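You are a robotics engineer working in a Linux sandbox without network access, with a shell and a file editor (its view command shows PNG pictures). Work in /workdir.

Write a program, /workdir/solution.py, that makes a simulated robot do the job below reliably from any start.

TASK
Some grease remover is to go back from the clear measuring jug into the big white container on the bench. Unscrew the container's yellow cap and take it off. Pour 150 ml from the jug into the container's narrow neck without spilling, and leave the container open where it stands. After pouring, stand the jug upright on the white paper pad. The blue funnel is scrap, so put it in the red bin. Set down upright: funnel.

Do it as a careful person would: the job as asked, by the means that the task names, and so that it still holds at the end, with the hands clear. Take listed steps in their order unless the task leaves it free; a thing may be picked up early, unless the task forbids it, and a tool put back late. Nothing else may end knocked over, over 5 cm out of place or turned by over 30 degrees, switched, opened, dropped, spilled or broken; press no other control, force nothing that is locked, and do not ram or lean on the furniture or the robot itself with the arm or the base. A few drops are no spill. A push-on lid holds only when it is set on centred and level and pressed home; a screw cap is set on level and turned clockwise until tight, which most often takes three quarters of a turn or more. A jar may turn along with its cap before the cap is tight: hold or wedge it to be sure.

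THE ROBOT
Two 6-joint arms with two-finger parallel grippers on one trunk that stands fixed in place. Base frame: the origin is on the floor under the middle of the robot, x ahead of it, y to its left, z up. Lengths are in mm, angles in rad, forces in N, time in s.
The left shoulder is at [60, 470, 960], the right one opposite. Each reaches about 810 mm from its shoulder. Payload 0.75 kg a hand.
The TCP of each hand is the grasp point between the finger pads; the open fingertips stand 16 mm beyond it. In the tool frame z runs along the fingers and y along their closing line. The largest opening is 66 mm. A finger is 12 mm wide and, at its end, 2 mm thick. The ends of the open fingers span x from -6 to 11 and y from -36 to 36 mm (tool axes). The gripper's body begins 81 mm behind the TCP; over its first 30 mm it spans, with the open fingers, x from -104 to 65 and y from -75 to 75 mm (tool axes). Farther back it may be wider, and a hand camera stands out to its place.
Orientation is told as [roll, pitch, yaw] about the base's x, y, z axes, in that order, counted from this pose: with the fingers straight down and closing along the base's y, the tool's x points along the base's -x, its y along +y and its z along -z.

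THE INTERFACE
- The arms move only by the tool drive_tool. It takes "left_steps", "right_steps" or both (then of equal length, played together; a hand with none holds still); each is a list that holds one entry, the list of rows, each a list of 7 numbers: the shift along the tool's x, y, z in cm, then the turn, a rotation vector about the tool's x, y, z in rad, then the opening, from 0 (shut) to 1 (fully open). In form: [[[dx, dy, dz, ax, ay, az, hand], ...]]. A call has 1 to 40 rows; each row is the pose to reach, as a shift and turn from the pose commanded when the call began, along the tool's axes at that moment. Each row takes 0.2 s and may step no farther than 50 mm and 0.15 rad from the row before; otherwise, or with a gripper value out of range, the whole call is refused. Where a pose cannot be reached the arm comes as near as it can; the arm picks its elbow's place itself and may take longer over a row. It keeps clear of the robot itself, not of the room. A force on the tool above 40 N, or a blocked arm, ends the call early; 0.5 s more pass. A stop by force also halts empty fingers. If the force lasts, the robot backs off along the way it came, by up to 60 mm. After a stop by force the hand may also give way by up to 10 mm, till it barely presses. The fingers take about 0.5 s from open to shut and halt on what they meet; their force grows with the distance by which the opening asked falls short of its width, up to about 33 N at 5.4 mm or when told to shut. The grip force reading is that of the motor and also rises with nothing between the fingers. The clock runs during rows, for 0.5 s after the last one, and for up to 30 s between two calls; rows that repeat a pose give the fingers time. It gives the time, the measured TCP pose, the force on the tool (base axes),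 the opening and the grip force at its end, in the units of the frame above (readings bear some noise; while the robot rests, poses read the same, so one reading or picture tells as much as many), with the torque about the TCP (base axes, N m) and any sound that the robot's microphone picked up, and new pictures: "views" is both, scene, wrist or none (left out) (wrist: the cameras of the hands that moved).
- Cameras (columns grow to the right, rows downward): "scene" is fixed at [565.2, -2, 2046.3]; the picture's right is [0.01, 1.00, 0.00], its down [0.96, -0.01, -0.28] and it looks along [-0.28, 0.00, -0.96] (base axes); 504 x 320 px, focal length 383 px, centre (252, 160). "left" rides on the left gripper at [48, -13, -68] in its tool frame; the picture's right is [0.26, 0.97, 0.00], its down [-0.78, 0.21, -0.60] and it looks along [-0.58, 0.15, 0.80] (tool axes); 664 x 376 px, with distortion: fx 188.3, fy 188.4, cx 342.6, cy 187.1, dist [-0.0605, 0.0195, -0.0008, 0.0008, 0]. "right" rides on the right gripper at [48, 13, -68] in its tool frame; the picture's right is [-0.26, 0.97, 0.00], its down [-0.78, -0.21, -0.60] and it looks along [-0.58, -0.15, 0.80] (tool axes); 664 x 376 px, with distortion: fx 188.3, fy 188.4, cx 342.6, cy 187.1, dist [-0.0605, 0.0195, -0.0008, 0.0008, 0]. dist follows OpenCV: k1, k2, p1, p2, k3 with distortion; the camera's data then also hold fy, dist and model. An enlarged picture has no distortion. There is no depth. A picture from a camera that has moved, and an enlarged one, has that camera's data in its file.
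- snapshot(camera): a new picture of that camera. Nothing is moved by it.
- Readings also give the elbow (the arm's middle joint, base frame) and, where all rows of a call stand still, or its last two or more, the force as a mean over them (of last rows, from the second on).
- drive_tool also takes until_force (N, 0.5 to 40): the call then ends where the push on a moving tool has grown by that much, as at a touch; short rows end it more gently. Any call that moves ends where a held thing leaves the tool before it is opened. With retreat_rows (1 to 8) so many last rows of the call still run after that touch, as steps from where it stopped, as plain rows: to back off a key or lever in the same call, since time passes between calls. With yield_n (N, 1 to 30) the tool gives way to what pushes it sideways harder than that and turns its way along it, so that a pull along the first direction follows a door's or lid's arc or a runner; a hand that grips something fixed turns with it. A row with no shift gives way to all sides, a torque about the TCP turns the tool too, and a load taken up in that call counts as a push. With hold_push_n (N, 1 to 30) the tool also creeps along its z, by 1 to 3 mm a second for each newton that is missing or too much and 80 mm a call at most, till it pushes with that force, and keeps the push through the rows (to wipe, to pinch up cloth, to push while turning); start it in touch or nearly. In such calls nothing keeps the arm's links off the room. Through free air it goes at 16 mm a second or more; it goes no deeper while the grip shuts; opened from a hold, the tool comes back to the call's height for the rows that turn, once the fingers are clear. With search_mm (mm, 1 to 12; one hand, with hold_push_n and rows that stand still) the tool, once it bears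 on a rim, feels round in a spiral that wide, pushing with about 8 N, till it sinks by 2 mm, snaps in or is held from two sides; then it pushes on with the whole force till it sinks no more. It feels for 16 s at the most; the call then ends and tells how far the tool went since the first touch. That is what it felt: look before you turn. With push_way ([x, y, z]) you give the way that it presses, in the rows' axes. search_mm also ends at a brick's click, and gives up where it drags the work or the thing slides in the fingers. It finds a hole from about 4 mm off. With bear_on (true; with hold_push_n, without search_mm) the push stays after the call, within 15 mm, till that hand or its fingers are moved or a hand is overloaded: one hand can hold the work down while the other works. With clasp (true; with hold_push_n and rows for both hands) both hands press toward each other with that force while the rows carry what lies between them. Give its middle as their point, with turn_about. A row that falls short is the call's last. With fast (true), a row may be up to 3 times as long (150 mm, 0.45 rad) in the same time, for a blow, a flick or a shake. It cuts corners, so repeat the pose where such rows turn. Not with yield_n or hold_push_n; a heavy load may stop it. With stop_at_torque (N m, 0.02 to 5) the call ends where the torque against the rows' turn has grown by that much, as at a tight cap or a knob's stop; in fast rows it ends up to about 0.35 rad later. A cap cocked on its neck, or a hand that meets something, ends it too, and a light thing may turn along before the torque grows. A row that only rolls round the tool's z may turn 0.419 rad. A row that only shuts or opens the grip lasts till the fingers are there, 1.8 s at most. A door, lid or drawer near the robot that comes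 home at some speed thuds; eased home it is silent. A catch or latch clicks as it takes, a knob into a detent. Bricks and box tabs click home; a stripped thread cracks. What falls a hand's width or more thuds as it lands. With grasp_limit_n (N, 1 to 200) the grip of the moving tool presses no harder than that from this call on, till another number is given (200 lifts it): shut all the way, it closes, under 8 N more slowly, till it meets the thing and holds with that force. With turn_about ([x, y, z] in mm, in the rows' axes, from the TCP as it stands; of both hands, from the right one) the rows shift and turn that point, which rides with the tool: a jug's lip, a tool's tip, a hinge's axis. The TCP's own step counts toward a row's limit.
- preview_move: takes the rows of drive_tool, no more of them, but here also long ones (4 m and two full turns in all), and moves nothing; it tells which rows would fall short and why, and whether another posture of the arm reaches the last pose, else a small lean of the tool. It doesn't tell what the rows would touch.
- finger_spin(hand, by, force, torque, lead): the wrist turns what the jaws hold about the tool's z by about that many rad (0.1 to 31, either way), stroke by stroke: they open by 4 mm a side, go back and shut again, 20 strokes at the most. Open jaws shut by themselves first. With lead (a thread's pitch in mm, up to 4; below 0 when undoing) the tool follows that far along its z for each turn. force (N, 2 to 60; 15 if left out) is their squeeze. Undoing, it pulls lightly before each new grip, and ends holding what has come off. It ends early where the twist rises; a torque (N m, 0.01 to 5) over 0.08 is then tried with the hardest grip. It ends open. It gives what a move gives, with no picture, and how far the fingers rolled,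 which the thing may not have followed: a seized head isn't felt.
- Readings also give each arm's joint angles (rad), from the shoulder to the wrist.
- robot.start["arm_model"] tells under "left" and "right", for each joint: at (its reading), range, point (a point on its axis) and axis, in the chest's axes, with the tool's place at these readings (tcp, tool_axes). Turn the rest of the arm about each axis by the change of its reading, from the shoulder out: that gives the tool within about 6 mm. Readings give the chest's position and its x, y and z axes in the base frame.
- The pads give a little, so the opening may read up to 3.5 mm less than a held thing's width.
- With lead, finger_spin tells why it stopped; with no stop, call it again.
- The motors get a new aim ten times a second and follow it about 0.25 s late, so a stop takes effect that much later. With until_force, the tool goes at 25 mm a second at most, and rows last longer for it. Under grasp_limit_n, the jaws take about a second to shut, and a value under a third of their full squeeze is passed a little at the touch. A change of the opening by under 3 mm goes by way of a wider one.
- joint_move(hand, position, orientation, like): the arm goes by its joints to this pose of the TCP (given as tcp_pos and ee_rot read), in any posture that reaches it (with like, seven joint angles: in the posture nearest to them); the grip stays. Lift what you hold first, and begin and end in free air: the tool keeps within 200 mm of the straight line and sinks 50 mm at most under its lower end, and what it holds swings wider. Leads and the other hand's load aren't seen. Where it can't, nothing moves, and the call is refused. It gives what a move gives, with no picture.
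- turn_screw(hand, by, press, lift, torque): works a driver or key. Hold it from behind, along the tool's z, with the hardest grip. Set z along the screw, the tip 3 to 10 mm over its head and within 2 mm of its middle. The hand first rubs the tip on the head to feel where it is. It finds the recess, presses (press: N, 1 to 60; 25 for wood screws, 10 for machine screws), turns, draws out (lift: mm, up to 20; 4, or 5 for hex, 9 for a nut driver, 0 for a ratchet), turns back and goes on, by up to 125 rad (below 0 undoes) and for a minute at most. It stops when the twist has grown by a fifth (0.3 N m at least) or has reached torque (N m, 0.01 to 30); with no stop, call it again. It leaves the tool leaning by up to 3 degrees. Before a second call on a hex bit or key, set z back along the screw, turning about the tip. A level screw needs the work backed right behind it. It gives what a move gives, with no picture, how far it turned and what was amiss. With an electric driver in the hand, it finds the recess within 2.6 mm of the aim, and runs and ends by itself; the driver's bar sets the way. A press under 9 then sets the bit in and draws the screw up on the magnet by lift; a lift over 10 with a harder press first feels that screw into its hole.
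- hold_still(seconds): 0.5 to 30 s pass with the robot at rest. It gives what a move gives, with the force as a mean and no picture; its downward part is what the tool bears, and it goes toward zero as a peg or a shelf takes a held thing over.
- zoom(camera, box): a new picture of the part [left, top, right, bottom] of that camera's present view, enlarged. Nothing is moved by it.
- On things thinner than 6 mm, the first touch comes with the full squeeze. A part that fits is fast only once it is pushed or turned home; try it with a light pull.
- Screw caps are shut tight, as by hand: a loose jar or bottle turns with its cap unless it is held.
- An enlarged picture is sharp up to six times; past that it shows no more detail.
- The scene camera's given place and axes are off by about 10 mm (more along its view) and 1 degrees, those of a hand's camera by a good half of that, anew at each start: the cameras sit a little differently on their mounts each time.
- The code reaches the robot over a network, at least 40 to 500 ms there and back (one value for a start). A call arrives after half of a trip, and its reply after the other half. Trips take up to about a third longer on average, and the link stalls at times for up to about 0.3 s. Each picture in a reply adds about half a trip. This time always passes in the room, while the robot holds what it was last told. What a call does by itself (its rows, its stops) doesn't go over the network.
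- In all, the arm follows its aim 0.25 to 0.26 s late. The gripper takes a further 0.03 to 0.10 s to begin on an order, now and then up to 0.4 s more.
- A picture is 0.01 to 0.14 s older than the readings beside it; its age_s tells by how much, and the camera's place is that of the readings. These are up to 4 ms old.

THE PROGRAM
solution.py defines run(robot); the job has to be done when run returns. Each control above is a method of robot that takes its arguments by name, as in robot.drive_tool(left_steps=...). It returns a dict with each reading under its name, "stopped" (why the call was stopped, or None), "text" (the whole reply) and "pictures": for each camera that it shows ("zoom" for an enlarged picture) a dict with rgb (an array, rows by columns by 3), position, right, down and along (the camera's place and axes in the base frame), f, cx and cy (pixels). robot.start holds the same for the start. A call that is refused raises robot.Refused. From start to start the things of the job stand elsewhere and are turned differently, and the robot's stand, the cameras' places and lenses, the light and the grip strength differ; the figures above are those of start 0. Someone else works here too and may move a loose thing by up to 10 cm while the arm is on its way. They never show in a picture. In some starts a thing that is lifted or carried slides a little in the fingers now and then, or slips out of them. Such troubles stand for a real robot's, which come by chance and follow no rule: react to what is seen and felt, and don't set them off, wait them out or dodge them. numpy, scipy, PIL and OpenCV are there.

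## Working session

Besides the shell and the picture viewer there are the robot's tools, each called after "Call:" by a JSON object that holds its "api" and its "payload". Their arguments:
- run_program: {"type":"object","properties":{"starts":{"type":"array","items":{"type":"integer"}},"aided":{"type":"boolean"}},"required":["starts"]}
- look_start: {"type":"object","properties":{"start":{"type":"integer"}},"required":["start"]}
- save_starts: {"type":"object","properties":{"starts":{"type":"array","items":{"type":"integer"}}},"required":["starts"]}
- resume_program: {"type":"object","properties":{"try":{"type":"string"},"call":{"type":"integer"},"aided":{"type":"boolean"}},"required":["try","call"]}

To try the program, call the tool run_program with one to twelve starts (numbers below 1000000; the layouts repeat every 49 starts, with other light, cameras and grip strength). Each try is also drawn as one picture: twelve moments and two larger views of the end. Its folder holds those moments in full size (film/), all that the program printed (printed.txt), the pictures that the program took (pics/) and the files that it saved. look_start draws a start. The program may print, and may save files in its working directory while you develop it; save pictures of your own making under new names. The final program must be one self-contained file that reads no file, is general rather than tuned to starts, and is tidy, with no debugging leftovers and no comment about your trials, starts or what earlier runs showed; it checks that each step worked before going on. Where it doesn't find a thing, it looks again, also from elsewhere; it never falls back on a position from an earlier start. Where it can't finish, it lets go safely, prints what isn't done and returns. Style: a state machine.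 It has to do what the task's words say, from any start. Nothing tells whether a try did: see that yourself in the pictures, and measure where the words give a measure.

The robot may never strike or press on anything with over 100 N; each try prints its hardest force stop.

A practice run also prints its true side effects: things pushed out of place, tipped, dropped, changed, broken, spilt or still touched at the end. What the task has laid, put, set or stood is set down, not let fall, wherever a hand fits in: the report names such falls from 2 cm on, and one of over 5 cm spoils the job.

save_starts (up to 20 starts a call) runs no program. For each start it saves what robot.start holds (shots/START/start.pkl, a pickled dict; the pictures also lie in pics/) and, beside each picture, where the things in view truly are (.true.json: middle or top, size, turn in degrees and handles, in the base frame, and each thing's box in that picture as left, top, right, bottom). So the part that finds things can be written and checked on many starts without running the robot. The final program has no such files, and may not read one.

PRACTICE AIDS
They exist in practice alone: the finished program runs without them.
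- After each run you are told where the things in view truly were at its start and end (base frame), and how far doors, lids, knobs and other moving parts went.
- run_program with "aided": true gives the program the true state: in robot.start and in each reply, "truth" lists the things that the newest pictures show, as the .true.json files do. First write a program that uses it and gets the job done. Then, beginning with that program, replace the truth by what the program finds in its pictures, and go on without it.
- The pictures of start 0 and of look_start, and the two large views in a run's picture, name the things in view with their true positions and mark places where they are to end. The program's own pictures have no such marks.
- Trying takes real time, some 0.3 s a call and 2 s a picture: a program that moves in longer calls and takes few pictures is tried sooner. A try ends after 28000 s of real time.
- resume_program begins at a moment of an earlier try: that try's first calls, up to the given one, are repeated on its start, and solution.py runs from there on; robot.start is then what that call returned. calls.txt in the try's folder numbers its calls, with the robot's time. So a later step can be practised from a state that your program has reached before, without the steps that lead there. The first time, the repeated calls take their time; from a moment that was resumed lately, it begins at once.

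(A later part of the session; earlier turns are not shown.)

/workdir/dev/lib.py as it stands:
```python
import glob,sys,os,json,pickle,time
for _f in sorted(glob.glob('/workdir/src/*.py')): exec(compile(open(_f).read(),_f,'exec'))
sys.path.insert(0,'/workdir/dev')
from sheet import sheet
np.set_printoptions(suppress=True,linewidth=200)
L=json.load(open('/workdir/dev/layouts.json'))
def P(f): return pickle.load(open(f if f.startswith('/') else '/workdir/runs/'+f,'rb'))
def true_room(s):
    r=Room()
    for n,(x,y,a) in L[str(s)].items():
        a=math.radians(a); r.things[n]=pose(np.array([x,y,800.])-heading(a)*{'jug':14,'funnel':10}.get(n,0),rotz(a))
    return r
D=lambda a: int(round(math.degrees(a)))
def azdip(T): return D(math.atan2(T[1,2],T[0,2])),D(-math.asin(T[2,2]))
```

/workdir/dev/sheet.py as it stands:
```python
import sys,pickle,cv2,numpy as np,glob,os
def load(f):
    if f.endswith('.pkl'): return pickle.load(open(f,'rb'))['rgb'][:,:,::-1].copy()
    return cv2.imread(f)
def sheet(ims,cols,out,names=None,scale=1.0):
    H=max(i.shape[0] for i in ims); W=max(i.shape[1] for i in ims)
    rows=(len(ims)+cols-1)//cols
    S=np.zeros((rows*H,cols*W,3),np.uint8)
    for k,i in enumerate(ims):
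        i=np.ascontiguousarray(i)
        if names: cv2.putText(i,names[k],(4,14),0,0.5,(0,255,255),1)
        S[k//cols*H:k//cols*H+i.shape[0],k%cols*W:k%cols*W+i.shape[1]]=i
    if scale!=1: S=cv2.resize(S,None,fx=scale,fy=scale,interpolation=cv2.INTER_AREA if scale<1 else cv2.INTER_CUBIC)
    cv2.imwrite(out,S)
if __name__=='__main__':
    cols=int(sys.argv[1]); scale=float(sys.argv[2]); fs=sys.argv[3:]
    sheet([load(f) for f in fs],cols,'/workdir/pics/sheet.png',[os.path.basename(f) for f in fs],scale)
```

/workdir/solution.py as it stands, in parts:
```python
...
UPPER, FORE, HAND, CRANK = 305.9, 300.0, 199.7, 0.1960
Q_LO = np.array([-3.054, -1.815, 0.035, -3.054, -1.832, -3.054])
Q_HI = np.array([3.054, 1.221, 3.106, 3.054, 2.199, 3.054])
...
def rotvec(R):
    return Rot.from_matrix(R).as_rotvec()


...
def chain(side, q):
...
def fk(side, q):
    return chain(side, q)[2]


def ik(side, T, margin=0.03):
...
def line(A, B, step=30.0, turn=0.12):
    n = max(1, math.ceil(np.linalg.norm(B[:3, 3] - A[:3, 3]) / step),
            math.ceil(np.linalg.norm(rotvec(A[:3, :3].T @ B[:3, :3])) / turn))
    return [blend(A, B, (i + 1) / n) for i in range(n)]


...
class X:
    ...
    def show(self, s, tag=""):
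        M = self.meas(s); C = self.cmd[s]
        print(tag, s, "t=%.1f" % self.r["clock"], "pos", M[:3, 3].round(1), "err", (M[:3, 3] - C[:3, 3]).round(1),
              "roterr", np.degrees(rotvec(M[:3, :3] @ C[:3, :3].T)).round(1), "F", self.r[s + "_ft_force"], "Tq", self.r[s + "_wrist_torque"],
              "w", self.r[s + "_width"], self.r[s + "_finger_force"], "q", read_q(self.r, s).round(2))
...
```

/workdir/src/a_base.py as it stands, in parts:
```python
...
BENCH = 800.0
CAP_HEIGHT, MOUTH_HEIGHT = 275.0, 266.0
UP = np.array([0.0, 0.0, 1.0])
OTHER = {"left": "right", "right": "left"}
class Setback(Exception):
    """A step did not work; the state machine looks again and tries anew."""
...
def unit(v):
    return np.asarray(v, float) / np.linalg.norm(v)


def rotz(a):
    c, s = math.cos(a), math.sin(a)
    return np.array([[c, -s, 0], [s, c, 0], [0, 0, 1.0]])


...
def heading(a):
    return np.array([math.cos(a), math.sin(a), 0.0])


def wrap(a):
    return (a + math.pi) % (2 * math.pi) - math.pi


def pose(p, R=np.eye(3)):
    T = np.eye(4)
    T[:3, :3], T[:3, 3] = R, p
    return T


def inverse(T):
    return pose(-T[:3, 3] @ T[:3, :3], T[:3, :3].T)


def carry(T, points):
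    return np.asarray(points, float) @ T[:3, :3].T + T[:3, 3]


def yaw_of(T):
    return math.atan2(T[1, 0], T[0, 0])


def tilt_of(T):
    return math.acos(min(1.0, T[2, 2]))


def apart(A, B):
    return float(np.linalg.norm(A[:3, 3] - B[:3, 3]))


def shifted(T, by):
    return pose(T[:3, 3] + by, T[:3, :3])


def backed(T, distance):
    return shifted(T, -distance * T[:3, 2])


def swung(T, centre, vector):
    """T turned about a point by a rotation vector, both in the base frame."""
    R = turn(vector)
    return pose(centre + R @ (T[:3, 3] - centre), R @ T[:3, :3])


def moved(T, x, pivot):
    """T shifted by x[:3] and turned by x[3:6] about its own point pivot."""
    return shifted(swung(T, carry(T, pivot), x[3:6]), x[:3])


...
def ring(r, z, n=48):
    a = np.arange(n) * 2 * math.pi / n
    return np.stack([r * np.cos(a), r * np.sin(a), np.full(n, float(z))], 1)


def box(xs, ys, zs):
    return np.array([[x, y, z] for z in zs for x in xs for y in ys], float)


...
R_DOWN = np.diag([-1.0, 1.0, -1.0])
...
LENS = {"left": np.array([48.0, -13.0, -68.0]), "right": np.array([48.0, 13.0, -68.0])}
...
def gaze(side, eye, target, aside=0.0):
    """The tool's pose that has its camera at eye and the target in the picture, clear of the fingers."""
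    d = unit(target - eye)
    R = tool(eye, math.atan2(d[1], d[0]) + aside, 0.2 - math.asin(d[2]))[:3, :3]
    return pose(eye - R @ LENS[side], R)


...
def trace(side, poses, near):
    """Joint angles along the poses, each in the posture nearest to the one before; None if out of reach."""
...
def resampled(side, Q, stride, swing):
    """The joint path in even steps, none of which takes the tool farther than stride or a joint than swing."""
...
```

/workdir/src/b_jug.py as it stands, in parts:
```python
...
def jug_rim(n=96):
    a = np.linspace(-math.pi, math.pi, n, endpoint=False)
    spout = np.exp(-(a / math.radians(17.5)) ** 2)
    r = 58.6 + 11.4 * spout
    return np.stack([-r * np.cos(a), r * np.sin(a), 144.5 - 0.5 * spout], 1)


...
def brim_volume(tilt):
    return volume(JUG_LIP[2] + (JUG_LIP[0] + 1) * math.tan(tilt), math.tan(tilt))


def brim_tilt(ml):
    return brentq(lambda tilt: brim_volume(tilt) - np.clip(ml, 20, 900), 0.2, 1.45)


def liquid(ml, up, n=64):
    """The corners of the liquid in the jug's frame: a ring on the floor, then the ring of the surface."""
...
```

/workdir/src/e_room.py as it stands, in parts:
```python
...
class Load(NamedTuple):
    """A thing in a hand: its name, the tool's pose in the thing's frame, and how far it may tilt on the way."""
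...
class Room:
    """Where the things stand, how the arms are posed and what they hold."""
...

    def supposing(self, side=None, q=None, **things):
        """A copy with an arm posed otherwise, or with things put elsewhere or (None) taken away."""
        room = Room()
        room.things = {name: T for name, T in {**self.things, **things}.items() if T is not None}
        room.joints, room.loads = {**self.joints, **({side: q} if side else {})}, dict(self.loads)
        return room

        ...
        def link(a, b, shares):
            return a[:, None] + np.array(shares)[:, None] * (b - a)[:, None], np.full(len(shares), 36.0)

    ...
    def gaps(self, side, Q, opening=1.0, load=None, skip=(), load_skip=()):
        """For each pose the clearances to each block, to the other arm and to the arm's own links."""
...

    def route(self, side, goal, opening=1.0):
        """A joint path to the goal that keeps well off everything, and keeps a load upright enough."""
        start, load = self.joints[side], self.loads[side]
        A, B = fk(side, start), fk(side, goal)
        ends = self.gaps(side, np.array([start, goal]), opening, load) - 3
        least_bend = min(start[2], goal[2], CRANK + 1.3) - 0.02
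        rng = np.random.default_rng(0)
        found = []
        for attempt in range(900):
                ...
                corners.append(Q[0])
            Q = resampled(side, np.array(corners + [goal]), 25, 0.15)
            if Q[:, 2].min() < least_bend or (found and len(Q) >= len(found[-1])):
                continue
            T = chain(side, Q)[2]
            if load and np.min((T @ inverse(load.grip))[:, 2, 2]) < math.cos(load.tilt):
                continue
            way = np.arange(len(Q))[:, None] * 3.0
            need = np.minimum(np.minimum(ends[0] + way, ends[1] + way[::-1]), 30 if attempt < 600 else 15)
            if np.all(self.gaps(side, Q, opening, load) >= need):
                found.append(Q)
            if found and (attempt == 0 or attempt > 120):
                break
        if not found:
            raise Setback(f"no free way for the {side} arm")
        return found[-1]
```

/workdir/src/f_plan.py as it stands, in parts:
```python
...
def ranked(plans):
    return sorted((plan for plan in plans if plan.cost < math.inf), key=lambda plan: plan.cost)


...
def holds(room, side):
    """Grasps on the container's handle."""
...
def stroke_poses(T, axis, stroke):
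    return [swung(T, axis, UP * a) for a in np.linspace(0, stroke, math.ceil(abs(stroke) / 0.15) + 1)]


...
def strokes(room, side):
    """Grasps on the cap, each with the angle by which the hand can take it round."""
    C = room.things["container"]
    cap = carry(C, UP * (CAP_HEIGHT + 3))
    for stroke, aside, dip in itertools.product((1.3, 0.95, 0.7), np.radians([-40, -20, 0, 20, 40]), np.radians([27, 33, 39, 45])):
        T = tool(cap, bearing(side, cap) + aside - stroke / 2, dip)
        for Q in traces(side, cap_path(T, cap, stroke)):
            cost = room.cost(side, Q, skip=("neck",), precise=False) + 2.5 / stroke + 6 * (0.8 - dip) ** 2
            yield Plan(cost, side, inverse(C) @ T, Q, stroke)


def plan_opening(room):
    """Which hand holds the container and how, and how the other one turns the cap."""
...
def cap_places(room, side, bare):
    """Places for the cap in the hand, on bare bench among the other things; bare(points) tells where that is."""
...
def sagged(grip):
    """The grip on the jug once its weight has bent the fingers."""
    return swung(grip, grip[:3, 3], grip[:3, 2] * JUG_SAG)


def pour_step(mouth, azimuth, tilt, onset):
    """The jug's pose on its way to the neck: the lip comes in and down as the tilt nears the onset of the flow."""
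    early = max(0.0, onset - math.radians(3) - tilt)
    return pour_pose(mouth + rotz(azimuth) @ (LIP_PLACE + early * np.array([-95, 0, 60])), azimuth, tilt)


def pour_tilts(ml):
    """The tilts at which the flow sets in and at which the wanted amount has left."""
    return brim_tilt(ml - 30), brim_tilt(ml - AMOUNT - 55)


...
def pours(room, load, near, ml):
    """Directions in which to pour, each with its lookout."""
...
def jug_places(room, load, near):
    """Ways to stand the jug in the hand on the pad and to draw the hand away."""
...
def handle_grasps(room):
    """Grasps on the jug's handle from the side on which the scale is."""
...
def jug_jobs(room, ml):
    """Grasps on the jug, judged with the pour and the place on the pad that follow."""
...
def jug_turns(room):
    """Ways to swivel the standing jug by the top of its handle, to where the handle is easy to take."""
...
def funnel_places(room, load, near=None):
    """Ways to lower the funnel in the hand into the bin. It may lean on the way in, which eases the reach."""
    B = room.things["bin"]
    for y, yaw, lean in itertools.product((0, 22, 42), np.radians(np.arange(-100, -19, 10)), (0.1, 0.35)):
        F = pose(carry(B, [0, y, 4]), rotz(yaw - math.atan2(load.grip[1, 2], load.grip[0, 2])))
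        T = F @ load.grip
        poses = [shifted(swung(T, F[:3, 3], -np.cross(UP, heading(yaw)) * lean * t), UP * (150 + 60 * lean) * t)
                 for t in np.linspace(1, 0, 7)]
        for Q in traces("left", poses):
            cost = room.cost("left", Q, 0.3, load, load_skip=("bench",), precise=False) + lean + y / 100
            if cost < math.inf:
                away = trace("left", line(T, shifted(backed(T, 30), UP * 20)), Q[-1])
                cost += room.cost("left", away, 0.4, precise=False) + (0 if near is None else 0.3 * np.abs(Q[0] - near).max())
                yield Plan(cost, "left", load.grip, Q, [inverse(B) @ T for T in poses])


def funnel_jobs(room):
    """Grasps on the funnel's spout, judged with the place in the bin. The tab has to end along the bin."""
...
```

```bash
cd /workdir; cat > src/c_vision.py <<'EOF'


# ---------------------------------------------------------------- pictures and outline fitting

def camera_pose(picture):
    u, _, vt = np.linalg.svd(np.array([picture["right"], picture["down"], picture["along"]], float).T)
    return pose(picture["position"], u @ vt)


def grey_gains(rgb):
    """Gains that take the camera's colour cast out of what is nearly grey."""
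    px = rgb.reshape(-1, 3).astype(np.float32)
    px = px[(px.min(1) > 60) & (px.max(1) < 240) & (np.ptp(px, axis=1) < 0.25 * px.max(1))]
    return np.median(px[:, 1:2] / px, axis=0) if len(px) else np.ones(3, np.float32)


def sample(image, uv):
    uv = np.asarray(uv, np.float32) - 0.5
    return cv2.remap(image, uv[..., 0], uv[..., 1], cv2.INTER_LINEAR, borderMode=cv2.BORDER_REPLICATE)


class View:
    """A picture taken from the camera pose T, with its feature maps."""

    def __init__(self, picture, T, gains):
        self.p, self.R = T[:3, 3], T[:3, :3]
        self.f = np.array([picture["f"], picture.get("fy", picture["f"])], float)
        self.c = np.array([picture["cx"], picture["cy"]], float)
        self.dist = np.array(picture.get("dist", np.zeros(5)), float)
        self.size = np.array(picture["rgb"].shape[1::-1])
        self.image = cv2.GaussianBlur(picture["rgb"].astype(np.float32), (0, 0), 0.6) * gains
        self.maps = {}

    def project(self, points):
        X = (np.asarray(points, float) - self.p) @ self.R
        x = X[..., :2] / np.maximum(X[..., 2:], 5)
        if self.dist.any():
            r2 = np.minimum((x ** 2).sum(-1, keepdims=True), 6)
            x = x * (1 + self.dist[0] * r2 + self.dist[1] * r2 ** 2)
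        return x * self.f + self.c

    def inside(self, uv):
        return np.all((uv > 2) & (uv < self.size - 2), axis=-1)

    def map(self, kind):
        if kind not in self.maps:
            r, g, b = cv2.split(self.image)
            total = (r + g + b) / 3 + 25
            recipes = {
                "yellow": lambda: np.clip((np.minimum(r, g) - b) / total / 0.45, 0, 1),
                "brown": lambda: np.clip((r / 2 + g / 2 - b) / total / 0.2, -0.2, 1),
                "liquid": lambda: 0.35 * self.map("brown") - 0.9 * np.log(b + 25),
                "blue": lambda: np.clip((b - r) / total / 0.5, 0, 1),
                "red": lambda: np.clip((r - np.maximum(g, b)) / total / 0.5, 0, 1),
                "tick": lambda: np.clip((r - g) / total / 0.25, -0.3, 1),
                "tick end": lambda: self.map("tick"),
                "glint": lambda: np.clip(total - cv2.medianBlur(total, 5), 0, 20) / 12,
                "white": lambda: np.log(np.minimum(np.minimum(r, g), b) + 25) * 2,
                "dark": lambda: -np.log(total) * 2,
                "edge": lambda: self.image,
                "faint": lambda: self.image,
            }
            self.maps[kind] = recipes[kind]().astype(np.float32)
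        return self.maps[kind]


def hull(uv, first=0):
    """The convex outline of picture points, as pairs of their numbers."""
    i = cv2.convexHull(uv.astype(np.float32), returnPoints=False)[:, 0] + first
    return np.stack([i, np.roll(i, -1)], 1)


def strand(n, first=0, closed=False):
    i = np.arange(n) + first
    return np.stack([i, np.roll(i, -1)], 1)[:n if closed else n - 1]


def within(c, outline, margin=-0.7):
    d = np.roll(outline, -1, axis=0) - outline
    n = np.stack([d[:, 1], -d[:, 0]], 1) / (np.linalg.norm(d, axis=1)[:, None] + 1e-9)
    return (c @ n.T - (outline * n).sum(1)).max(1) < margin


def probes(uv, segments, spacing=3.0):
    """Points spread evenly over the segments: the segment of each, its share of the way along, and its normal."""
    d = uv[segments[:, 1]] - uv[segments[:, 0]]
    size = np.linalg.norm(d, axis=1) + 1e-9
    end = np.cumsum(size)
    count = int(np.clip(end[-1] / spacing, min(len(segments), 12), 160))
    s = (np.arange(count) + 0.5) * end[-1] / count
    k = np.searchsorted(end, s)
    return segments[k], (1 - (end[k] - s) / size[k])[:, None], np.stack([d[k, 1], -d[k, 0]], 1) / size[k, None]


def feel(view, kind, c, n, reach):
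    """Looks along the normals n from the points c for a feature; gives its offset and how clear it is."""
    blur = max(1.0, reach / 5)
    o = np.arange(-reach - 3 * blur, reach + 3 * blur + 0.01, 0.5)
    along = np.stack([-n[:, 1], n[:, 0]], 1)
    across = o[None, :, None] * n[:, None]
    profile = sum(sample(view.map(kind), (c + k * along)[:, None] + across) for k in (-2, -1, 0, 1, 2)) / 5
    k = np.arange(-int(6 * blur), int(6 * blur) + 1) * 0.5 / blur
    if kind in ("tick", "glint"):
        kernel = (1 - (k / 1.4) ** 2) * np.exp(-(k / 1.4) ** 2 / 2)
        kernel = kernel - kernel.mean()
        kernel = kernel / kernel[kernel > 0].sum() * 2 * blur ** 0.5
    else:
        kernel = -k * np.exp(-k ** 2 / 2)
        kernel = kernel / kernel[kernel > 0].sum()
    response = cv2.filter2D(profile, -1, kernel[None].astype(np.float32), borderType=cv2.BORDER_REPLICATE)
    if kind == "tick end":
        response = 2 * np.abs(response)
    if kind in ("edge", "faint"):
        response = np.linalg.norm(response, axis=2) / (profile.mean((1, 2))[:, None] + 25) * (2.5 if kind == "edge" else 5)
    before, here, after, o = response[:, :-2], response[:, 1:-1], response[:, 2:], o[1:-1]
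    strength = np.minimum(here, 0.6 + 0.1 * here) * ((here >= before) & (here >= after) & (np.abs(o) <= reach))
    peak = np.arange(len(c)), (strength * np.exp(-(o / reach) ** 2 / 2)).argmax(1)
    bend = np.maximum(2 * here - before - after, 1e-6)[peak]
    return o[peak[1]] + 0.25 * np.clip((after - before)[peak] / bend, -1, 1), np.clip(strength[peak] / 0.15 - 0.5, 0, 1)


def fit(view, model, x0, spread, reaches, start=None, covers=()):
    """Varies x till the curves of the model lie on the picture's features; x0 and spread are the prior.

    The model is (points(x), curves(uv, reach), weights); covers are outlines of what stands in front.
    Gives the weighted share of the curves that was found, and x.
    """
    points, curves, weights = model
    x0, spread = np.array(x0, float), np.array(spread, float)
    x = np.array(x0 if start is None else start, float)
    free = np.flatnonzero(spread > 0)
    for reach in reaches:
        uv = view.project(points(x))
        parts = []
        for name, kind, segments, *fronts in curves(uv, reach):
            if len(segments):
                seg, t, n = probes(uv, segments)
                c = uv[seg[:, 0]] * (1 - t) + uv[seg[:, 1]] * t
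                shown = np.all([view.inside(c)] + [~within(c, o) for o in fronts] + [~within(c, o, 3) for o in covers], axis=0)
                if shown.any():
                    seg, t, n, c = seg[shown], t[shown], n[shown], c[shown]
                    offset, clear = feel(view, kind, c, n, reach)
                    share = np.full(len(c), 1 / max(len(c), 0.4 * len(shown)))
                    parts.append((seg, t, n, (c * n).sum(1) + offset, clear, share, np.full(len(c), name)))
        if not parts:
            return 0.0, x
        seg, t, n, goal, clear, share, names = (np.concatenate(a) for a in zip(*parts))

        def at(p):
            q = view.project(points(p))
            return ((q[seg[:, 0]] * (1 - t) + q[seg[:, 1]] * t) * n).sum(1)

        now = at(x)
        J = np.stack([(at(x + 1e-3 * np.diag(spread)[i]) - now) / 1e-3 for i in free], 1)
        step = np.zeros(len(free))
        for _ in range(6):
            miss = goal - now - J @ step
            w = clear / (1 + (miss / max(0.6, reach / 4)) ** 2) * min(1.0, 100 / len(miss)) / max(0.5, reach / 5) ** 2
            step = np.linalg.solve(J.T @ (J * w[:, None]) + np.eye(len(free)), J.T @ (w * (goal - now)) - (x - x0)[free] / spread[free])
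        x[free] += step * spread[free]
    found = share * clear * (np.abs(goal - at(x)) < 1.3)
    return sum(w * found[names == name].sum() for name, w in weights.items()) / sum(weights.values()), x


def best_fit(view, model, x0, spread, tries, reaches=(24, 16, 10, 6, 4, 3, 2), covers=()):
    """The best of several fits that begin at scattered values."""
    scatter = np.random.default_rng(0).normal(size=(tries, len(x0))) * spread * np.linspace(0, 1, tries)[:, None] ** 0.5
    fits = (fit(view, model, x0, spread, reaches, x0 + s, covers) for s in scatter)
    return max(fits, key=lambda found: found[0])
EOF
cat > src/d_things.py <<'EOF'


# ---------------------------------------------------------------- the shapes of the things

def rounded(half_x, half_y, r, z, front=np.inf):
    """A rectangle with round corners, cut off at x = front."""
    a = (np.arange(4)[:, None] + np.linspace(0, 1, 6)) * math.pi / 2
    signs = np.array([[1, 1], [-1, 1], [-1, -1], [1, -1]])[:, None]
    xy = (np.stack([np.cos(a), np.sin(a)], -1) * r + signs * [half_x - r, half_y - r]).reshape(-1, 2)
    return np.column_stack([np.minimum(xy[:, 0], front), xy[:, 1], np.full(24, float(z))])


def ball(centre, r):
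    return np.vstack([ring(math.cos(a), math.sin(a), 12) for a in (-0.9, -0.45, 0, 0.45, 0.9)] + [UP, -UP]) * r + centre


class Shape:
    """Convex parts and lines in a thing's own frame, whose origin lies at its foot, on its axis.

    Each part is (name, feature, points, form, weight). The forms are "solid" (an outline that other solid
    parts may hide), "clear" (an outline that nothing hides), "loop" and "line".
    """

    def __init__(self, *parts):
        self.parts = parts
        self.points = np.vstack([part[2] for part in parts])
        self.first = np.cumsum([0] + [len(part[2]) for part in parts])
        self.weights = {part[0]: part[4] for part in parts}
        self.afloat = np.concatenate([np.full(len(part[2]), part[0] == "level") for part in parts])[:, None] * UP

    def curves(self, uv, reach):
        lines = [hull(uv[k:k + len(points)], k) if form in ("solid", "clear") else strand(len(points), k, form == "loop")
                 for (_, _, points, form, _), k in zip(self.parts, self.first)]
        solids = [s for s, part in zip(lines, self.parts) if part[3] == "solid"]
        return [(name, kind, s, *(uv[o[:, 0]] for o in solids if o is not s and form == "solid"))
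                for s, (name, kind, _, form, _) in zip(lines, self.parts)]


CAP = np.vstack([ring(23.6, 0), ring(23.6, 20), ring(22.2, 22)])
CANISTER = (
    ("belly", "edge", np.vstack([rounded(92, 64, 34, 20), rounded(92, 64, 34, 127)]), "solid", 0.5),
    ("chest", "edge", np.vstack([rounded(92, 64, 34, 127, 25.5), rounded(92, 64, 34, 216, 25.5),
                                 rounded(76, 48, 29, 242, 25.5)]), "solid", 0.5),
    ("step", "faint", np.array([[25.5, -62, 221], [26.5, -40, 242], [33.5, -20, 245],
                                [33.5, 20, 245], [26.5, 40, 242], [25.5, 62, 221]]), "line", 0.5),
    ("bar", "faint", np.vstack([ball([77, 0, 150], 10.5), ball([77, 0, 220], 10.5)]), "clear", 0.3),
    ("bow", "faint", np.vstack([ball([45, 0, 233], 10.5), ball([71, 0, 231], 10.5)]), "clear", 0.5))
HANDLE = (("bow", "faint", box((58, 90), (-10.3, 10.3), (140,)), "clear", 0.7),
          ("bar", "faint", box((89.5, 98.5), (-10.3, 10.3), (37, 133)), "clear", 0.7))
SHAPES = {
    "container": Shape(("cap", "yellow", CAP + UP * CAP_SEAT, "clear", 1), *CANISTER),
    "open container": Shape(("mouth", "dark", ring(20.8, MOUTH_HEIGHT), "clear", 1), *CANISTER),
    "cap": Shape(("cap", "yellow", CAP, "clear", 1)),
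    "jug": Shape(("level", "edge", ring(50.6, 42), "loop", 1), ("rim", "glint", jug_rim(), "loop", 1.5),
                 ("wall", "faint", np.vstack([ring(50, 1), ring(58.6, 144)]), "clear", 0.5), *HANDLE),
    "pad": Shape(("sheet", "white", box((-74, 74), (-52.5, 52.5), (PAD_TOP,)), "clear", 1)),
    "funnel": Shape(("cone", "blue", np.vstack([ring(57.5, 0), ring(57.5, 4.2), ring(8.3, 67, 12)]), "solid", 1),
                    ("tab", "blue", np.vstack([ring(11.4, 1, 16) + [66.5, 0, 0], box((50,), (-11.4, 11.4), (1,))]), "solid", 0.5),
                    ("spout", "edge", np.vstack([ring(8.3, 67, 12), ring(4.5, 123, 12)]), "clear", 0.3)),
    "bin": Shape(("walls", "red", np.vstack([box((-70, 70), (-112, 112), (0,)), box((-73, 73), (-112, 116), (135,))]), "clear", 1),
                 ("floor", "faint", box((-68, 68), (-110.5, 110.5), (BIN_FLOOR,))[[0, 1, 3, 2]], "loop", 0.6)),
}
NECK = np.vstack([ring(21, 0), ring(21.3, -8)])
FINGER = np.array([[2.5, 30.9, 11.2], [2.5, 32.9, 11.2], [11.4, 30.9, 11.4], [11.2, 32.9, 11.3],
                   [-8.6, 33.8, -20], [-7, 44.2, -20], [18.2, 33, -20], [18, 46.6, -21]])


def fingers(width):
    """The ends of both fingers in the tool's frame."""
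    one = FINGER - [0, 33 - width / 2, 0]
    return np.array([one, one * [1, -1, 1]])


def finger_model(T):
    def curves(uv, reach):
        outlines = {k: hull(uv[k:k + 8], k) for k in (0, 8)}
        return [(k, "dark", outline[(outline < k + 4).any(1)]) for k, outline in outlines.items()]
    return lambda x: carry(T @ moved(np.eye(4), x, LENS["left"]), np.vstack(fingers(66))), curves, {0: 1, 8: 1}


def shape_model(name, T, pivot):
    shape = SHAPES[name]
    return lambda x: carry(moved(T, x, pivot), shape.points), shape.curves, shape.weights


def neck_model(T):
    def curves(uv, reach):
        side = hull(uv)
        return [("mouth", "edge", strand(48, 0, True)), ("sides", "edge", side[(side < 48).sum(1) == 1])]
    return lambda x: carry(moved(T, x, np.zeros(3)), NECK), curves, {"mouth": 1, "sides": 0.5}


def jug_model(J, eye, up=None):
    """The jug seen from the side; x[6] is what it holds. Without up it stands on the level, and its handle counts."""
    handle = Shape(*HANDLE)
    low = len(JUG)
    marks = 192 + 6 * np.arange(7)[:, None]
    near = ring(1, 0, 64) @ unit(carry(inverse(J), eye) * [1, 1, 0]) > 0.17
    weights = {"liquid": 1, "level": 1, "rim": 1, "marks": 1, "ends": 0.3, "wall": 1, "far": 0.3}

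    def points(x):
        K = moved(J, x, JUG_MIDDLE)
        return carry(K, np.vstack([JUG, liquid(x[6], UP if up is None else up @ K[:3, :3]), handle.points]))

    def curves(uv, reach):
        surface = strand(64, low + 64, True)
        body = hull(uv[low:low + 128], low)
        found = [("liquid", "liquid", body[(body < low + 64).any(1)]), ("level", "liquid", surface[near & np.roll(near, -1)])]
        if reach <= 10:
            found += [("rim", "glint", strand(96, 0, True)), ("marks", "tick", (marks[:, None] + strand(4)).reshape(-1, 2))]
        if reach <= 6:
            found += [("ends", "tick end", marks + [4, 5])]
        if reach <= 6 and up is None:
            found += [(name, kind, s + low + 128) for name, kind, s in handle.curves(uv[low + 128:], reach)]
        if reach <= 4:
            wall = hull(uv[96:192], 96)
            found += [("wall", "edge", wall[(wall < 144).any(1)]), ("far", "edge", surface[~near])]
        return found
    return points, curves, {**weights, **(handle.weights if up is None else {})}


class Look(NamedTuple):
    """How a thing shows from above: a patch of one colour at some height, and where on the bench to seek it."""
    colour: str
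    height: float
    inner: float
    outer: float
    frame: float
    area: tuple
    yaws: np.ndarray
    good: float


ALL_ROUND = np.radians(np.arange(0, 360, 12))
LOOKS = {
    "container": Look("yellow", 282, 20, 28, 130, (160, 560, -220, 280), ALL_ROUND, 0.48),
    "open container": Look("dark", MOUTH_HEIGHT, 15, 26, 130, (160, 560, -220, 280), ALL_ROUND, 0.48),
    "cap": Look("yellow", 20, 20, 28, 70, (160, 700, -560, 560), np.zeros(1), 0.5),
    "jug": Look("brown", 30, 48, 62, 135, (170, 760, -620, 60), ALL_ROUND, 0.55),
    "pad": Look("white", PAD_TOP, 45, 88, 120, (250, 760, -620, 0), ALL_ROUND[:15], 0.6),
    "funnel": Look("blue", 15, 50, 70, 100, (170, 690, -200, 540), ALL_ROUND, 0.6),
    "bin": Look("red", 60, 80, 140, 170, (300, 740, -200, 240), np.radians([-12, 0, 12]), 0.4),
}


def disc(radius, size):
    return (np.hypot(*np.mgrid[-size:size + 1, -size:size + 1]) <= radius).astype(np.float32)


def spots(view, name, count):
    """The likeliest places of a thing: patches of its colour and size that stand out from what is round them."""
    look = LOOKS[name]
    x, y = np.meshgrid(np.arange(40.0, 880, 4), np.arange(-760.0, 700, 4), indexing="ij")
    grid = np.stack([x, y, np.full(x.shape, BENCH + look.height)], -1)
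    uv = view.project(grid)
    flat = sample(view.map(look.colour), uv)
    size = int(look.outer / 4) + 3
    middle, rest = disc(look.inner / 4, size), disc(size, size) - disc(look.outer / 4, size)
    if look.colour in ("white", "dark"):
        sector = np.floor(np.arctan2(*np.mgrid[-size:size + 1, -size:size + 1]) * 4 / math.pi) % 8
        around = np.sort([cv2.filter2D(flat, -1, rest * (sector == k) / rest[sector == k].sum()) for k in range(8)], axis=0)[-2]
    else:
        around = cv2.filter2D(flat, -1, rest / rest.sum())
    score = cv2.filter2D(flat, -1, middle / middle.sum()) - around
    if name == "container":
        score += cv2.filter2D(sample(view.map("white"), uv), -1, rest / rest.sum())
    x0, x1, y0, y1 = look.area
    score[~((x > x0) & (x < x1) & (y > y0) & (y < y1) & view.inside(uv))] = -np.inf
    found = []
    while len(found) < count and np.isfinite(score.max()):
        found.append(grid.reshape(-1, 3)[score.argmax()])
        score[np.linalg.norm(grid - found[-1], axis=-1) < 70] = -np.inf
    return [pose(p - UP * look.height) for p in found]


def locate(view, name, guess, yaws=(0,), covers=()):
    """Fits a thing near the guessed pose, at the same height and tilt. Gives the score and the pose."""
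    shape, look = SHAPES[name], LOOKS[name]
    base, anchor = guess[:3, 3], carry(guess, UP * look.height)
    ray = unit(anchor - view.p)

    def points(x):
        return (shape.points + shape.afloat * x[4]) @ (rotz(x[3]) @ guess[:3, :3]).T + base + [x[0], x[1], 0] + ray * x[2]

    def attempt(xy, yaw, reaches):
        spread = [15, 15, 15, 0.15, 8 * shape.afloat.any()]
        return fit(view, (points, shape.curves, shape.weights), [*xy, 0, yaw, 0], spread, reaches, covers=covers)

    scatter = np.random.default_rng(0).normal(size=(30, 2)) * look.inner / 3
    first = max((attempt(xy, yaws[k % len(yaws)], (16, 10, 5, 3)) for k, xy in enumerate(scatter)), key=lambda a: a[0])[1]
    score, x = max((attempt(first[:2], yaw, (10, 6, 4, 3, 2)) for yaw in (*yaws, first[3])), key=lambda a: a[0])
    sight = anchor + [x[0], x[1], 0] + ray * x[2] - view.p
    return score, pose(base + view.p + sight * (anchor[2] - view.p[2]) / sight[2] - anchor, rotz(x[3]) @ guess[:3, :3])
EOF
python3 - <<'EOF'
import re
p='/workdir/src/a_base.py'; s=open(p).read()
s=s.replace("CAP_HEIGHT, MOUTH_HEIGHT = 275.0, 266.0\n","CAP_SEAT, MOUTH_HEIGHT, PAD_TOP, BIN_FLOOR = 264.0, 266.0, 9.0, 4.0\n")
open(p,'w').write(s)
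p='/workdir/src/f_plan.py'; s=open(p).read()
s=s.replace("UP * (CAP_HEIGHT + 3))","UP * (CAP_SEAT + 15))").replace('UP * 9)','UP * PAD_TOP)').replace("[0, y, 4]","[0, y, BIN_FLOOR]")
open(p,'w').write(s)
EOF
cat > dev/tc.py <<'EOF'
exec(open('/workdir/dev/lib.py').read())
V=lambda d,G: View(d,camera_pose(d),G)
for s in (0,1,2,3,4,5,6,8,10,14,19,27,28):
    S=pickle.load(open(f'/workdir/shots/{s}/start.pkl','rb')); G=grey_gains(S['pictures']['scene']['rgb']); out=[]; t0=time.time()
    for n in L['0']:
        f=f'/workdir/runs/00{6 if s else 4}_start{s}/s_{n[:3]}.pkl'
        if not os.path.exists(f): continue
        v=V(P(f),G); q,T=locate(v,n,spots(v,n,1)[0],LOOKS[n].yaws); cx,cy,yaw=L[str(s)][n]; yaw=math.radians(yaw)
        e=T[:2,3]+heading(yaw)[:2]*{'funnel':10,'jug':14}.get(n,0)-[cx,cy]; a=wrap(math.atan2(T[1,0],T[0,0])-yaw)
        if n=='pad': a=wrap(2*a)/2
        out.append('%s %3.0f %3.0f %4.1f q%.2f'%(n[:3],*e,math.degrees(a),q))
    d=S['pictures']['left']; q,x=best_fit(V(d,grey_gains(d['rgb'])),finger_model(pose(S['left_tcp_pos'],Rotation.from_euler('xyz',S['left_ee_rot']).as_matrix()@R_DOWN)),np.zeros(6),[6,6,6,.01,.01,.01],12)
    print('%2d'%s,' | '.join(out),'fing %.2f'%q,round(time.time()-t0,1))
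EOF
export OMP_NUM_THREADS=1 OPENBLAS_NUM_THREADS=1; python3 dev/tc.py
```

```text
 0 con -20   4 -0.1 q0.71 | jug -18   6  1.4 q0.81 | fun -27  11  1.0 q0.95 | bin -20   6  0.8 q0.84 fing 1.00 3.4
 1 con  10   8  0.7 q0.73 | jug  17   5  0.9 q0.82 | pad  18   8  1.4 q1.00 | fun   9  10  1.5 q0.95 | bin  12  13  1.0 q0.73 fing 1.00 3.4
 2 con  18 -27  0.2 q0.53 | jug  20 -29  0.1 q0.76 | pad  25 -33  0.6 q1.00 | fun  18 -26  1.2 q0.91 | bin  24 -21  0.6 q0.62 fing 1.00 3.3
 3 con  20 -21  1.6 q0.73 | jug  26 -20  0.6 q0.71 | pad  28 -21  0.1 q1.00 | fun  24 -24  0.2 q0.92 | bin  21 -21  0.8 q0.47 fing 1.00 3.3
 4 con  10 -15 -0.2 q0.66 | jug   7 -12 -0.1 q0.74 | pad   6 -16 -0.8 q1.00 | fun   9 -23 -0.3 q0.94 | bin   6 -21 -0.3 q0.78 fing 0.98 3.5
 5 con  18  -2 -0.8 q0.73 | jug  14  -0 -1.3 q0.76 | pad  11  -4 -0.8 q1.00 | fun  24  -4 -2.1 q0.93 | bin  17  -7 -1.1 q0.80 fing 1.00 3.5
 6 con  -1   6  0.1 q0.79 | jug  -1   7  0.4 q0.82 | pad  -0  10 -0.2 q1.00 | fun  -2   9 -0.5 q0.89 | bin  -3   5  0.2 q0.75 fing 1.00 3.5
 8 con  -0 -15  0.5 q0.73 | jug  -0 -17 -0.6 q0.78 | pad   1 -19 -0.1 q1.00 | fun  -1 -15 -0.1 q0.97 | bin   1 -11 -0.0 q0.61 fing 0.99 3.7
10 con  -5 -13 -0.1 q0.78 | jug -10 -16 -0.4 q0.68 | pad  -7 -19 -0.7 q1.00 | fun  -1 -16 -0.4 q0.94 | bin  -4 -19 -0.9 q0.55 fing 1.00 3.5
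14 con -15  -2  1.0 q0.73 | jug -17   4  0.5 q0.74 | pad -20   7  0.7 q1.00 | fun -20  -2  0.4 q0.89 | bin -20  -2  0.2 q0.55 fing 1.00 3.3
19 con  -7  -4 -1.1 q0.75 | jug -14  -7 -1.3 q0.77 | pad -11  -9 -0.5 q0.99 | fun  -4  -1 -1.9 q0.94 | bin  -9  -7 -1.1 q0.57 fing 1.00 3.3
27 con -19  14  1.9 q0.75 | jug -16  18  0.1 q0.83 | pad -18  23  1.0 q0.77 | fun -25  18  0.2 q0.90 | bin -24  15  0.2 q0.54 fing 0.97 3.3
28 con -10 -21 -0.1 q0.64 | jug -12 -22 -0.7 q0.66 | pad -15 -25  0.1 q1.00 | fun -11 -28  0.3 q0.93 | bin -15 -26  0.2 q0.62 fing 1.00 3.3
```

```bash
cd /workdir; cat > src/g_arm.py <<'EOF'


# ---------------------------------------------------------------- driving the arms

PLAY = np.array([0.005, 0.011, 0.008, 0.006, 0.006, 0.006])
BRISK, STEADY, GENTLE = (36, 0.11), (20, 0.06), (10, 0.04)


class Link:
    """The robot's controls; keeps the newest readings and the arms' joint angles in the room."""

    def __init__(self, robot, room):
        self.robot, self.room, self.readings = robot, room, {}
        self.take(robot.start)

    def take(self, reply):
        self.readings.update(reply)
        for side in OTHER:
            self.room.joints[side] = np.delete(np.array(self.readings[side + "_joint angles"], float), 2)
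        return reply

    def call(self, control, **arguments):
        try:
            return self.take(getattr(self.robot, control)(**arguments))
        except self.robot.Refused as refusal:
            raise Setback(f"{control} was refused: {refusal}") from refusal

    def tool_pose(self, side):
        R = Rotation.from_euler("xyz", self.readings[side + "_ee_rot"]).as_matrix() @ R_DOWN
        return pose(self.readings[side + "_tcp_pos"], R)


class Arm:
    """One soft arm. Its aim leads the wanted joint angles by their sag and by the play that friction causes."""

    def __init__(self, link, side):
        self.link, self.room, self.side = link, link.room, side
        self.opening = 1.0
        self.rebase()

    def rebase(self):
        self.command = self.link.tool_pose(self.side)
        self.aim = self.goal = self.q
        self.sag, self.slack = np.zeros(6), np.zeros(6)

    @property
    def q(self):
        return self.room.joints[self.side]

    @property
    def pose(self):
        return fk(self.side, self.q)

    @property
    def width(self):
        return self.link.readings[self.side + "_width"]

    @property
    def load(self):
        return self.room.loads[self.side]

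    @load.setter
    def load(self, load):
        self.room.loads[self.side] = load

    def drive(self, aims):
        for first in range(0, len(aims), 30):
            chunk = aims[first:first + 30]
            poses = chain(self.side, chunk)[2]
            rows = [[*D[:3, 3] / 10, *rotvec(D[:3, :3]), self.opening] for D in inverse(self.command) @ poses]
            reply = self.link.call("drive_tool", **{self.side + "_steps": [np.array(rows).tolist()]})
            self.command, self.aim = poses[-1], chunk[-1]
            if reply["stopped"] or np.abs(self.q - self.aim).max() > 0.5:
                self.rebase()
                raise Setback(f"the {self.side} arm did not get through: {reply['stopped']}")

    def follow(self, path, pace=BRISK, free=True):
        """Follows a joint path. free: the arm now rests in free air, so that what it lags by is its sag."""
        play = PLAY * ([1, 1.5, 1.2, 1, 1, 1] if self.load and self.load.name == "jug" else 1)
        if free:
            self.sag, self.goal = np.clip(self.aim - self.q - play * self.slack, -0.07, 0.07), self.q
        Q = resampled(self.side, np.vstack([self.goal, path]), *pace)
        aims = [self.aim]
        for step, q in zip(np.diff(Q, axis=0), Q[1:]):
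            self.slack = np.clip(self.slack + 2 * step / play, -1, 1)
            aims.append(np.clip(q + self.sag + play * self.slack, Q_LO + 0.01, Q_HI - 0.01))
        self.goal = Q[-1]
        self.drive(resampled(self.side, np.array(aims), *pace)[1:])

    def path(self, poses):
        Q = trace(self.side, poses, self.goal)
        if Q is None or np.abs(np.diff(np.vstack([self.goal, Q]), axis=0)).max() > 1.3:
            raise Setback(f"the {self.side} arm can't reach that far")
        return Q

    def move(self, *corners, pace=STEADY, free=True):
        self.follow(self.path(line(self.pose if free else fk(self.side, self.goal), *corners)[1:]), pace, free)

    def settle(self, T, tolerance=2.0, pace=STEADY):
        for _ in range(4):
            self.move(T, pace=pace)
            if apart(self.pose, T) < tolerance:
                break

    def travel(self, goal, opening=None, margin=30):
        """Goes round everything to the joint angles; an empty hand takes the opening on the way."""
        path = self.room.route(self.side, goal, self.width / 66 if opening is None else max(opening, self.width / 66), margin)
        self.opening = self.opening if opening is None else opening
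        self.follow(path, STEADY if self.load else BRISK)

    def grip(self, opening):
        self.opening = opening
        self.drive(np.array([self.aim] * 3))

    def lower(self, T, give=7.0):
        """Goes down to T and on, till the arm lags by give because its load rests on something."""
        for height in (32, 22):
            self.move(shifted(T, UP * height), pace=GENTLE)
        for k, height in enumerate(np.arange(17, -35, -4.0)):
            self.move(shifted(T, UP * height), pace=GENTLE, free=k == 0)
            if self.pose[2, 3] - T[2, 3] - height > give:
                return
        raise Setback("nothing bears the load")
EOF
cat > src/h_eyes.py <<'EOF'


# ---------------------------------------------------------------- looking

STANDS_ON = {"jug": "pad", "funnel": "bin"}
HAND_PARTS = [box((-37, 67), (-76, 76), (-70, -105)), box((-115, 40), (-38, 38), (-100, -200))]


class Eyes:
    """The three cameras. Those on the hands are set right by the fingers, the overhead one by a hand's finding."""

    def __init__(self, link):
        self.link, self.room = link, link.room
        self.lenses = dict(link.readings["pictures"])
        self.gains = {camera: grey_gains(picture["rgb"]) for camera, picture in self.lenses.items()}
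        self.offset = np.zeros(3)
        self.mounts = {side: self.mount(side) for side in OTHER}

    def mount(self, side):
        T, C = self.link.tool_pose(side), camera_pose(self.lenses[side])
        view = View(self.lenses[side], C, self.gains[side])
        score, x = best_fit(view, finger_model(T), np.zeros(6), [6, 6, 6, 0.01, 0.01, 0.01], 16)
        return inverse(T @ moved(np.eye(4), x * (score > 0.6), LENS["left"])) @ C

    def view(self, camera, picture):
        if camera == "scene":
            return View(picture, shifted(camera_pose(self.lenses[camera]), self.offset), self.gains[camera])
        return View(picture, fk(camera, self.room.joints[camera]) @ self.mounts[camera], self.gains[camera])

    def snapshot(self, camera):
        return self.view(camera, self.link.call("snapshot", camera=camera)["pictures"][camera])

    def zoom(self, camera, point, radius):
        wide = self.view(camera, self.lenses[camera])
        uv = wide.project(point + radius * np.vstack([wide.R.T[:2], -wide.R.T[:2]]))
        low = np.clip(uv.min(0), 0, wide.size - 24)
        frame = [round(edge) for edge in (*low, *np.clip(uv.max(0), low + 24, wide.size))]
        return self.view(camera, self.link.call("zoom", camera=camera, box=frame)["pictures"]["zoom"])

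    def covers(self, camera, view, name):
        """The outlines of what may hide the thing: fingers, hands and forearms, and what stands on it or over it."""
        solids = []
        for side in OTHER if camera == "scene" else [camera]:
            elbow, wrist, T = (a[0] for a in chain(side, self.room.joints[side]))
            ends = fingers(self.link.readings[side + "_width"])
            solids += [carry(T, np.vstack([end, end[4:] * [1.3, 1.1, 2.4]])) for end in ends]
            if camera == "scene":
                solids += [carry(T, part) for part in HAND_PARTS] + [np.vstack([ball(wrist, 42), ball(elbow, 42)])]
        solids += [carry(T, SHAPES[top].points[:176]) for top, T in self.room.poses().items() if STANDS_ON.get(top) == name]
        return [uv[hull(uv)[:, 0]] for uv in map(view.project, solids)]

    def examine(self, camera, name, guess, yaws=None):
        """Enlarges the place of the guess and fits the thing there; again, if it lies off the middle."""
        look = LOOKS[name]
        for _ in range(2):
            view = self.zoom(camera, carry(guess, UP * look.height), look.frame)
            score, T = locate(view, name, guess, look.yaws if yaws is None else yaws, self.covers(camera, view, name))
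            if apart(T, guess) < 25 or score < 0.7 * look.good:
                break
            guess = T
        return score, T

    def find(self, camera, name, known=None):
        """The thing's pose, sought first where it was and then all over the picture; None if it doesn't show."""
        def guesses():
            yield from [] if known is None else [known]
            yield from spots(self.snapshot(camera), name, 4)

        found = (LOOKS[name].good, None)
        for guess in guesses():
            found = max(found, self.examine(camera, name, guess), key=lambda a: a[0])
            if found[0] > LOOKS[name].good + 0.12:
                break
        return found[1]

    def align(self, name, T):
        """Shifts the overhead camera, and all that it has found, so that it sees the thing where a hand has it."""
        score, seen = self.examine("scene", name, T, yaws=(0,))
        if score > LOOKS[name].good and apart(seen, T) < 55:
            by = T[:3, 3] - seen[:3, 3]
            self.offset = self.offset + by
            self.room.things = {thing: shifted(at, by) for thing, at in self.room.things.items()}

    def refine(self, side, name, guess, pivot, radius, reach=14.0):
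        """The score and the pose of a thing as the hand's camera sees it, about reach from the guess at most."""
        view = self.zoom(side, carry(guess, pivot), radius)
        spread = [reach] * 3 + [0.05, 0.05, 0.05 * (name != "cap"), 8 * (name == "jug")]
        score, x = best_fit(view, shape_model(name, guess, pivot), np.zeros(7), spread, round(2 * reach),
                            (40, 24, 16, 10, 6, 4, 3, 2), self.covers(side, view, name))
        return score, moved(guess, x, pivot)

    def gauge(self, guess, ml, reach=12.0):
        """The score, the pose and the content of the standing jug, as the right camera sees it from the side."""
        view = self.zoom("right", carry(guess, [22, 0, 70]), 85)
        spread = [reach] * 3 + [0.05, 0.05, 0.05, 40]
        score, x = best_fit(view, jug_model(guess, view.p), [0] * 6 + [ml], spread, round(2 * reach),
                            (40, 24, 16, 10, 10, 6, 6, 4, 3, 2), self.covers("right", view, "jug"))
        return score, moved(guess, x, JUG_MIDDLE), x[6]

    def bare(self):
        """A test for points of the bench: is all round them plain, and as bright as most of the bench?"""
        view = self.zoom("scene", np.array([400, 0, BENCH]), 330)
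        around = np.vstack([ring(r, 0, 16) for r in (8, 20, 32, 44)])

        def test(points):
            uv = view.project(points[:, None] + around)
            colours = np.log(sample(view.image, uv) + 25)
            level = np.median(colours, axis=(1, 2))
            even = np.ptp(colours, axis=(1, 2)) < 0.3
            return even & view.inside(uv).all(1) & (level > np.percentile(level, 75) - 0.35)
        return test
EOF
cat > src/i_pour.py <<'EOF'


# ---------------------------------------------------------------- pouring

class Pour:
    """A pour that the left camera steers. Poses are given in the frame in which the neck stands upright at mouth."""

    def __init__(self, eyes, arm, azimuth, ml):
        self.eyes, self.arm, self.azimuth, self.ml = eyes, arm, azimuth, ml
        self.mouth = carry(eyes.room.things["container"], UP * MOUTH_HEIGHT)
        self.onset = pour_tilts(ml)[0]
        self.grip, self.frame = arm.load.grip, None
        self.see_neck()

    @property
    def jug(self):
        return self.arm.pose @ inverse(self.grip)

    @property
    def clock(self):
        return self.eyes.link.readings["clock"]

    def see_neck(self):
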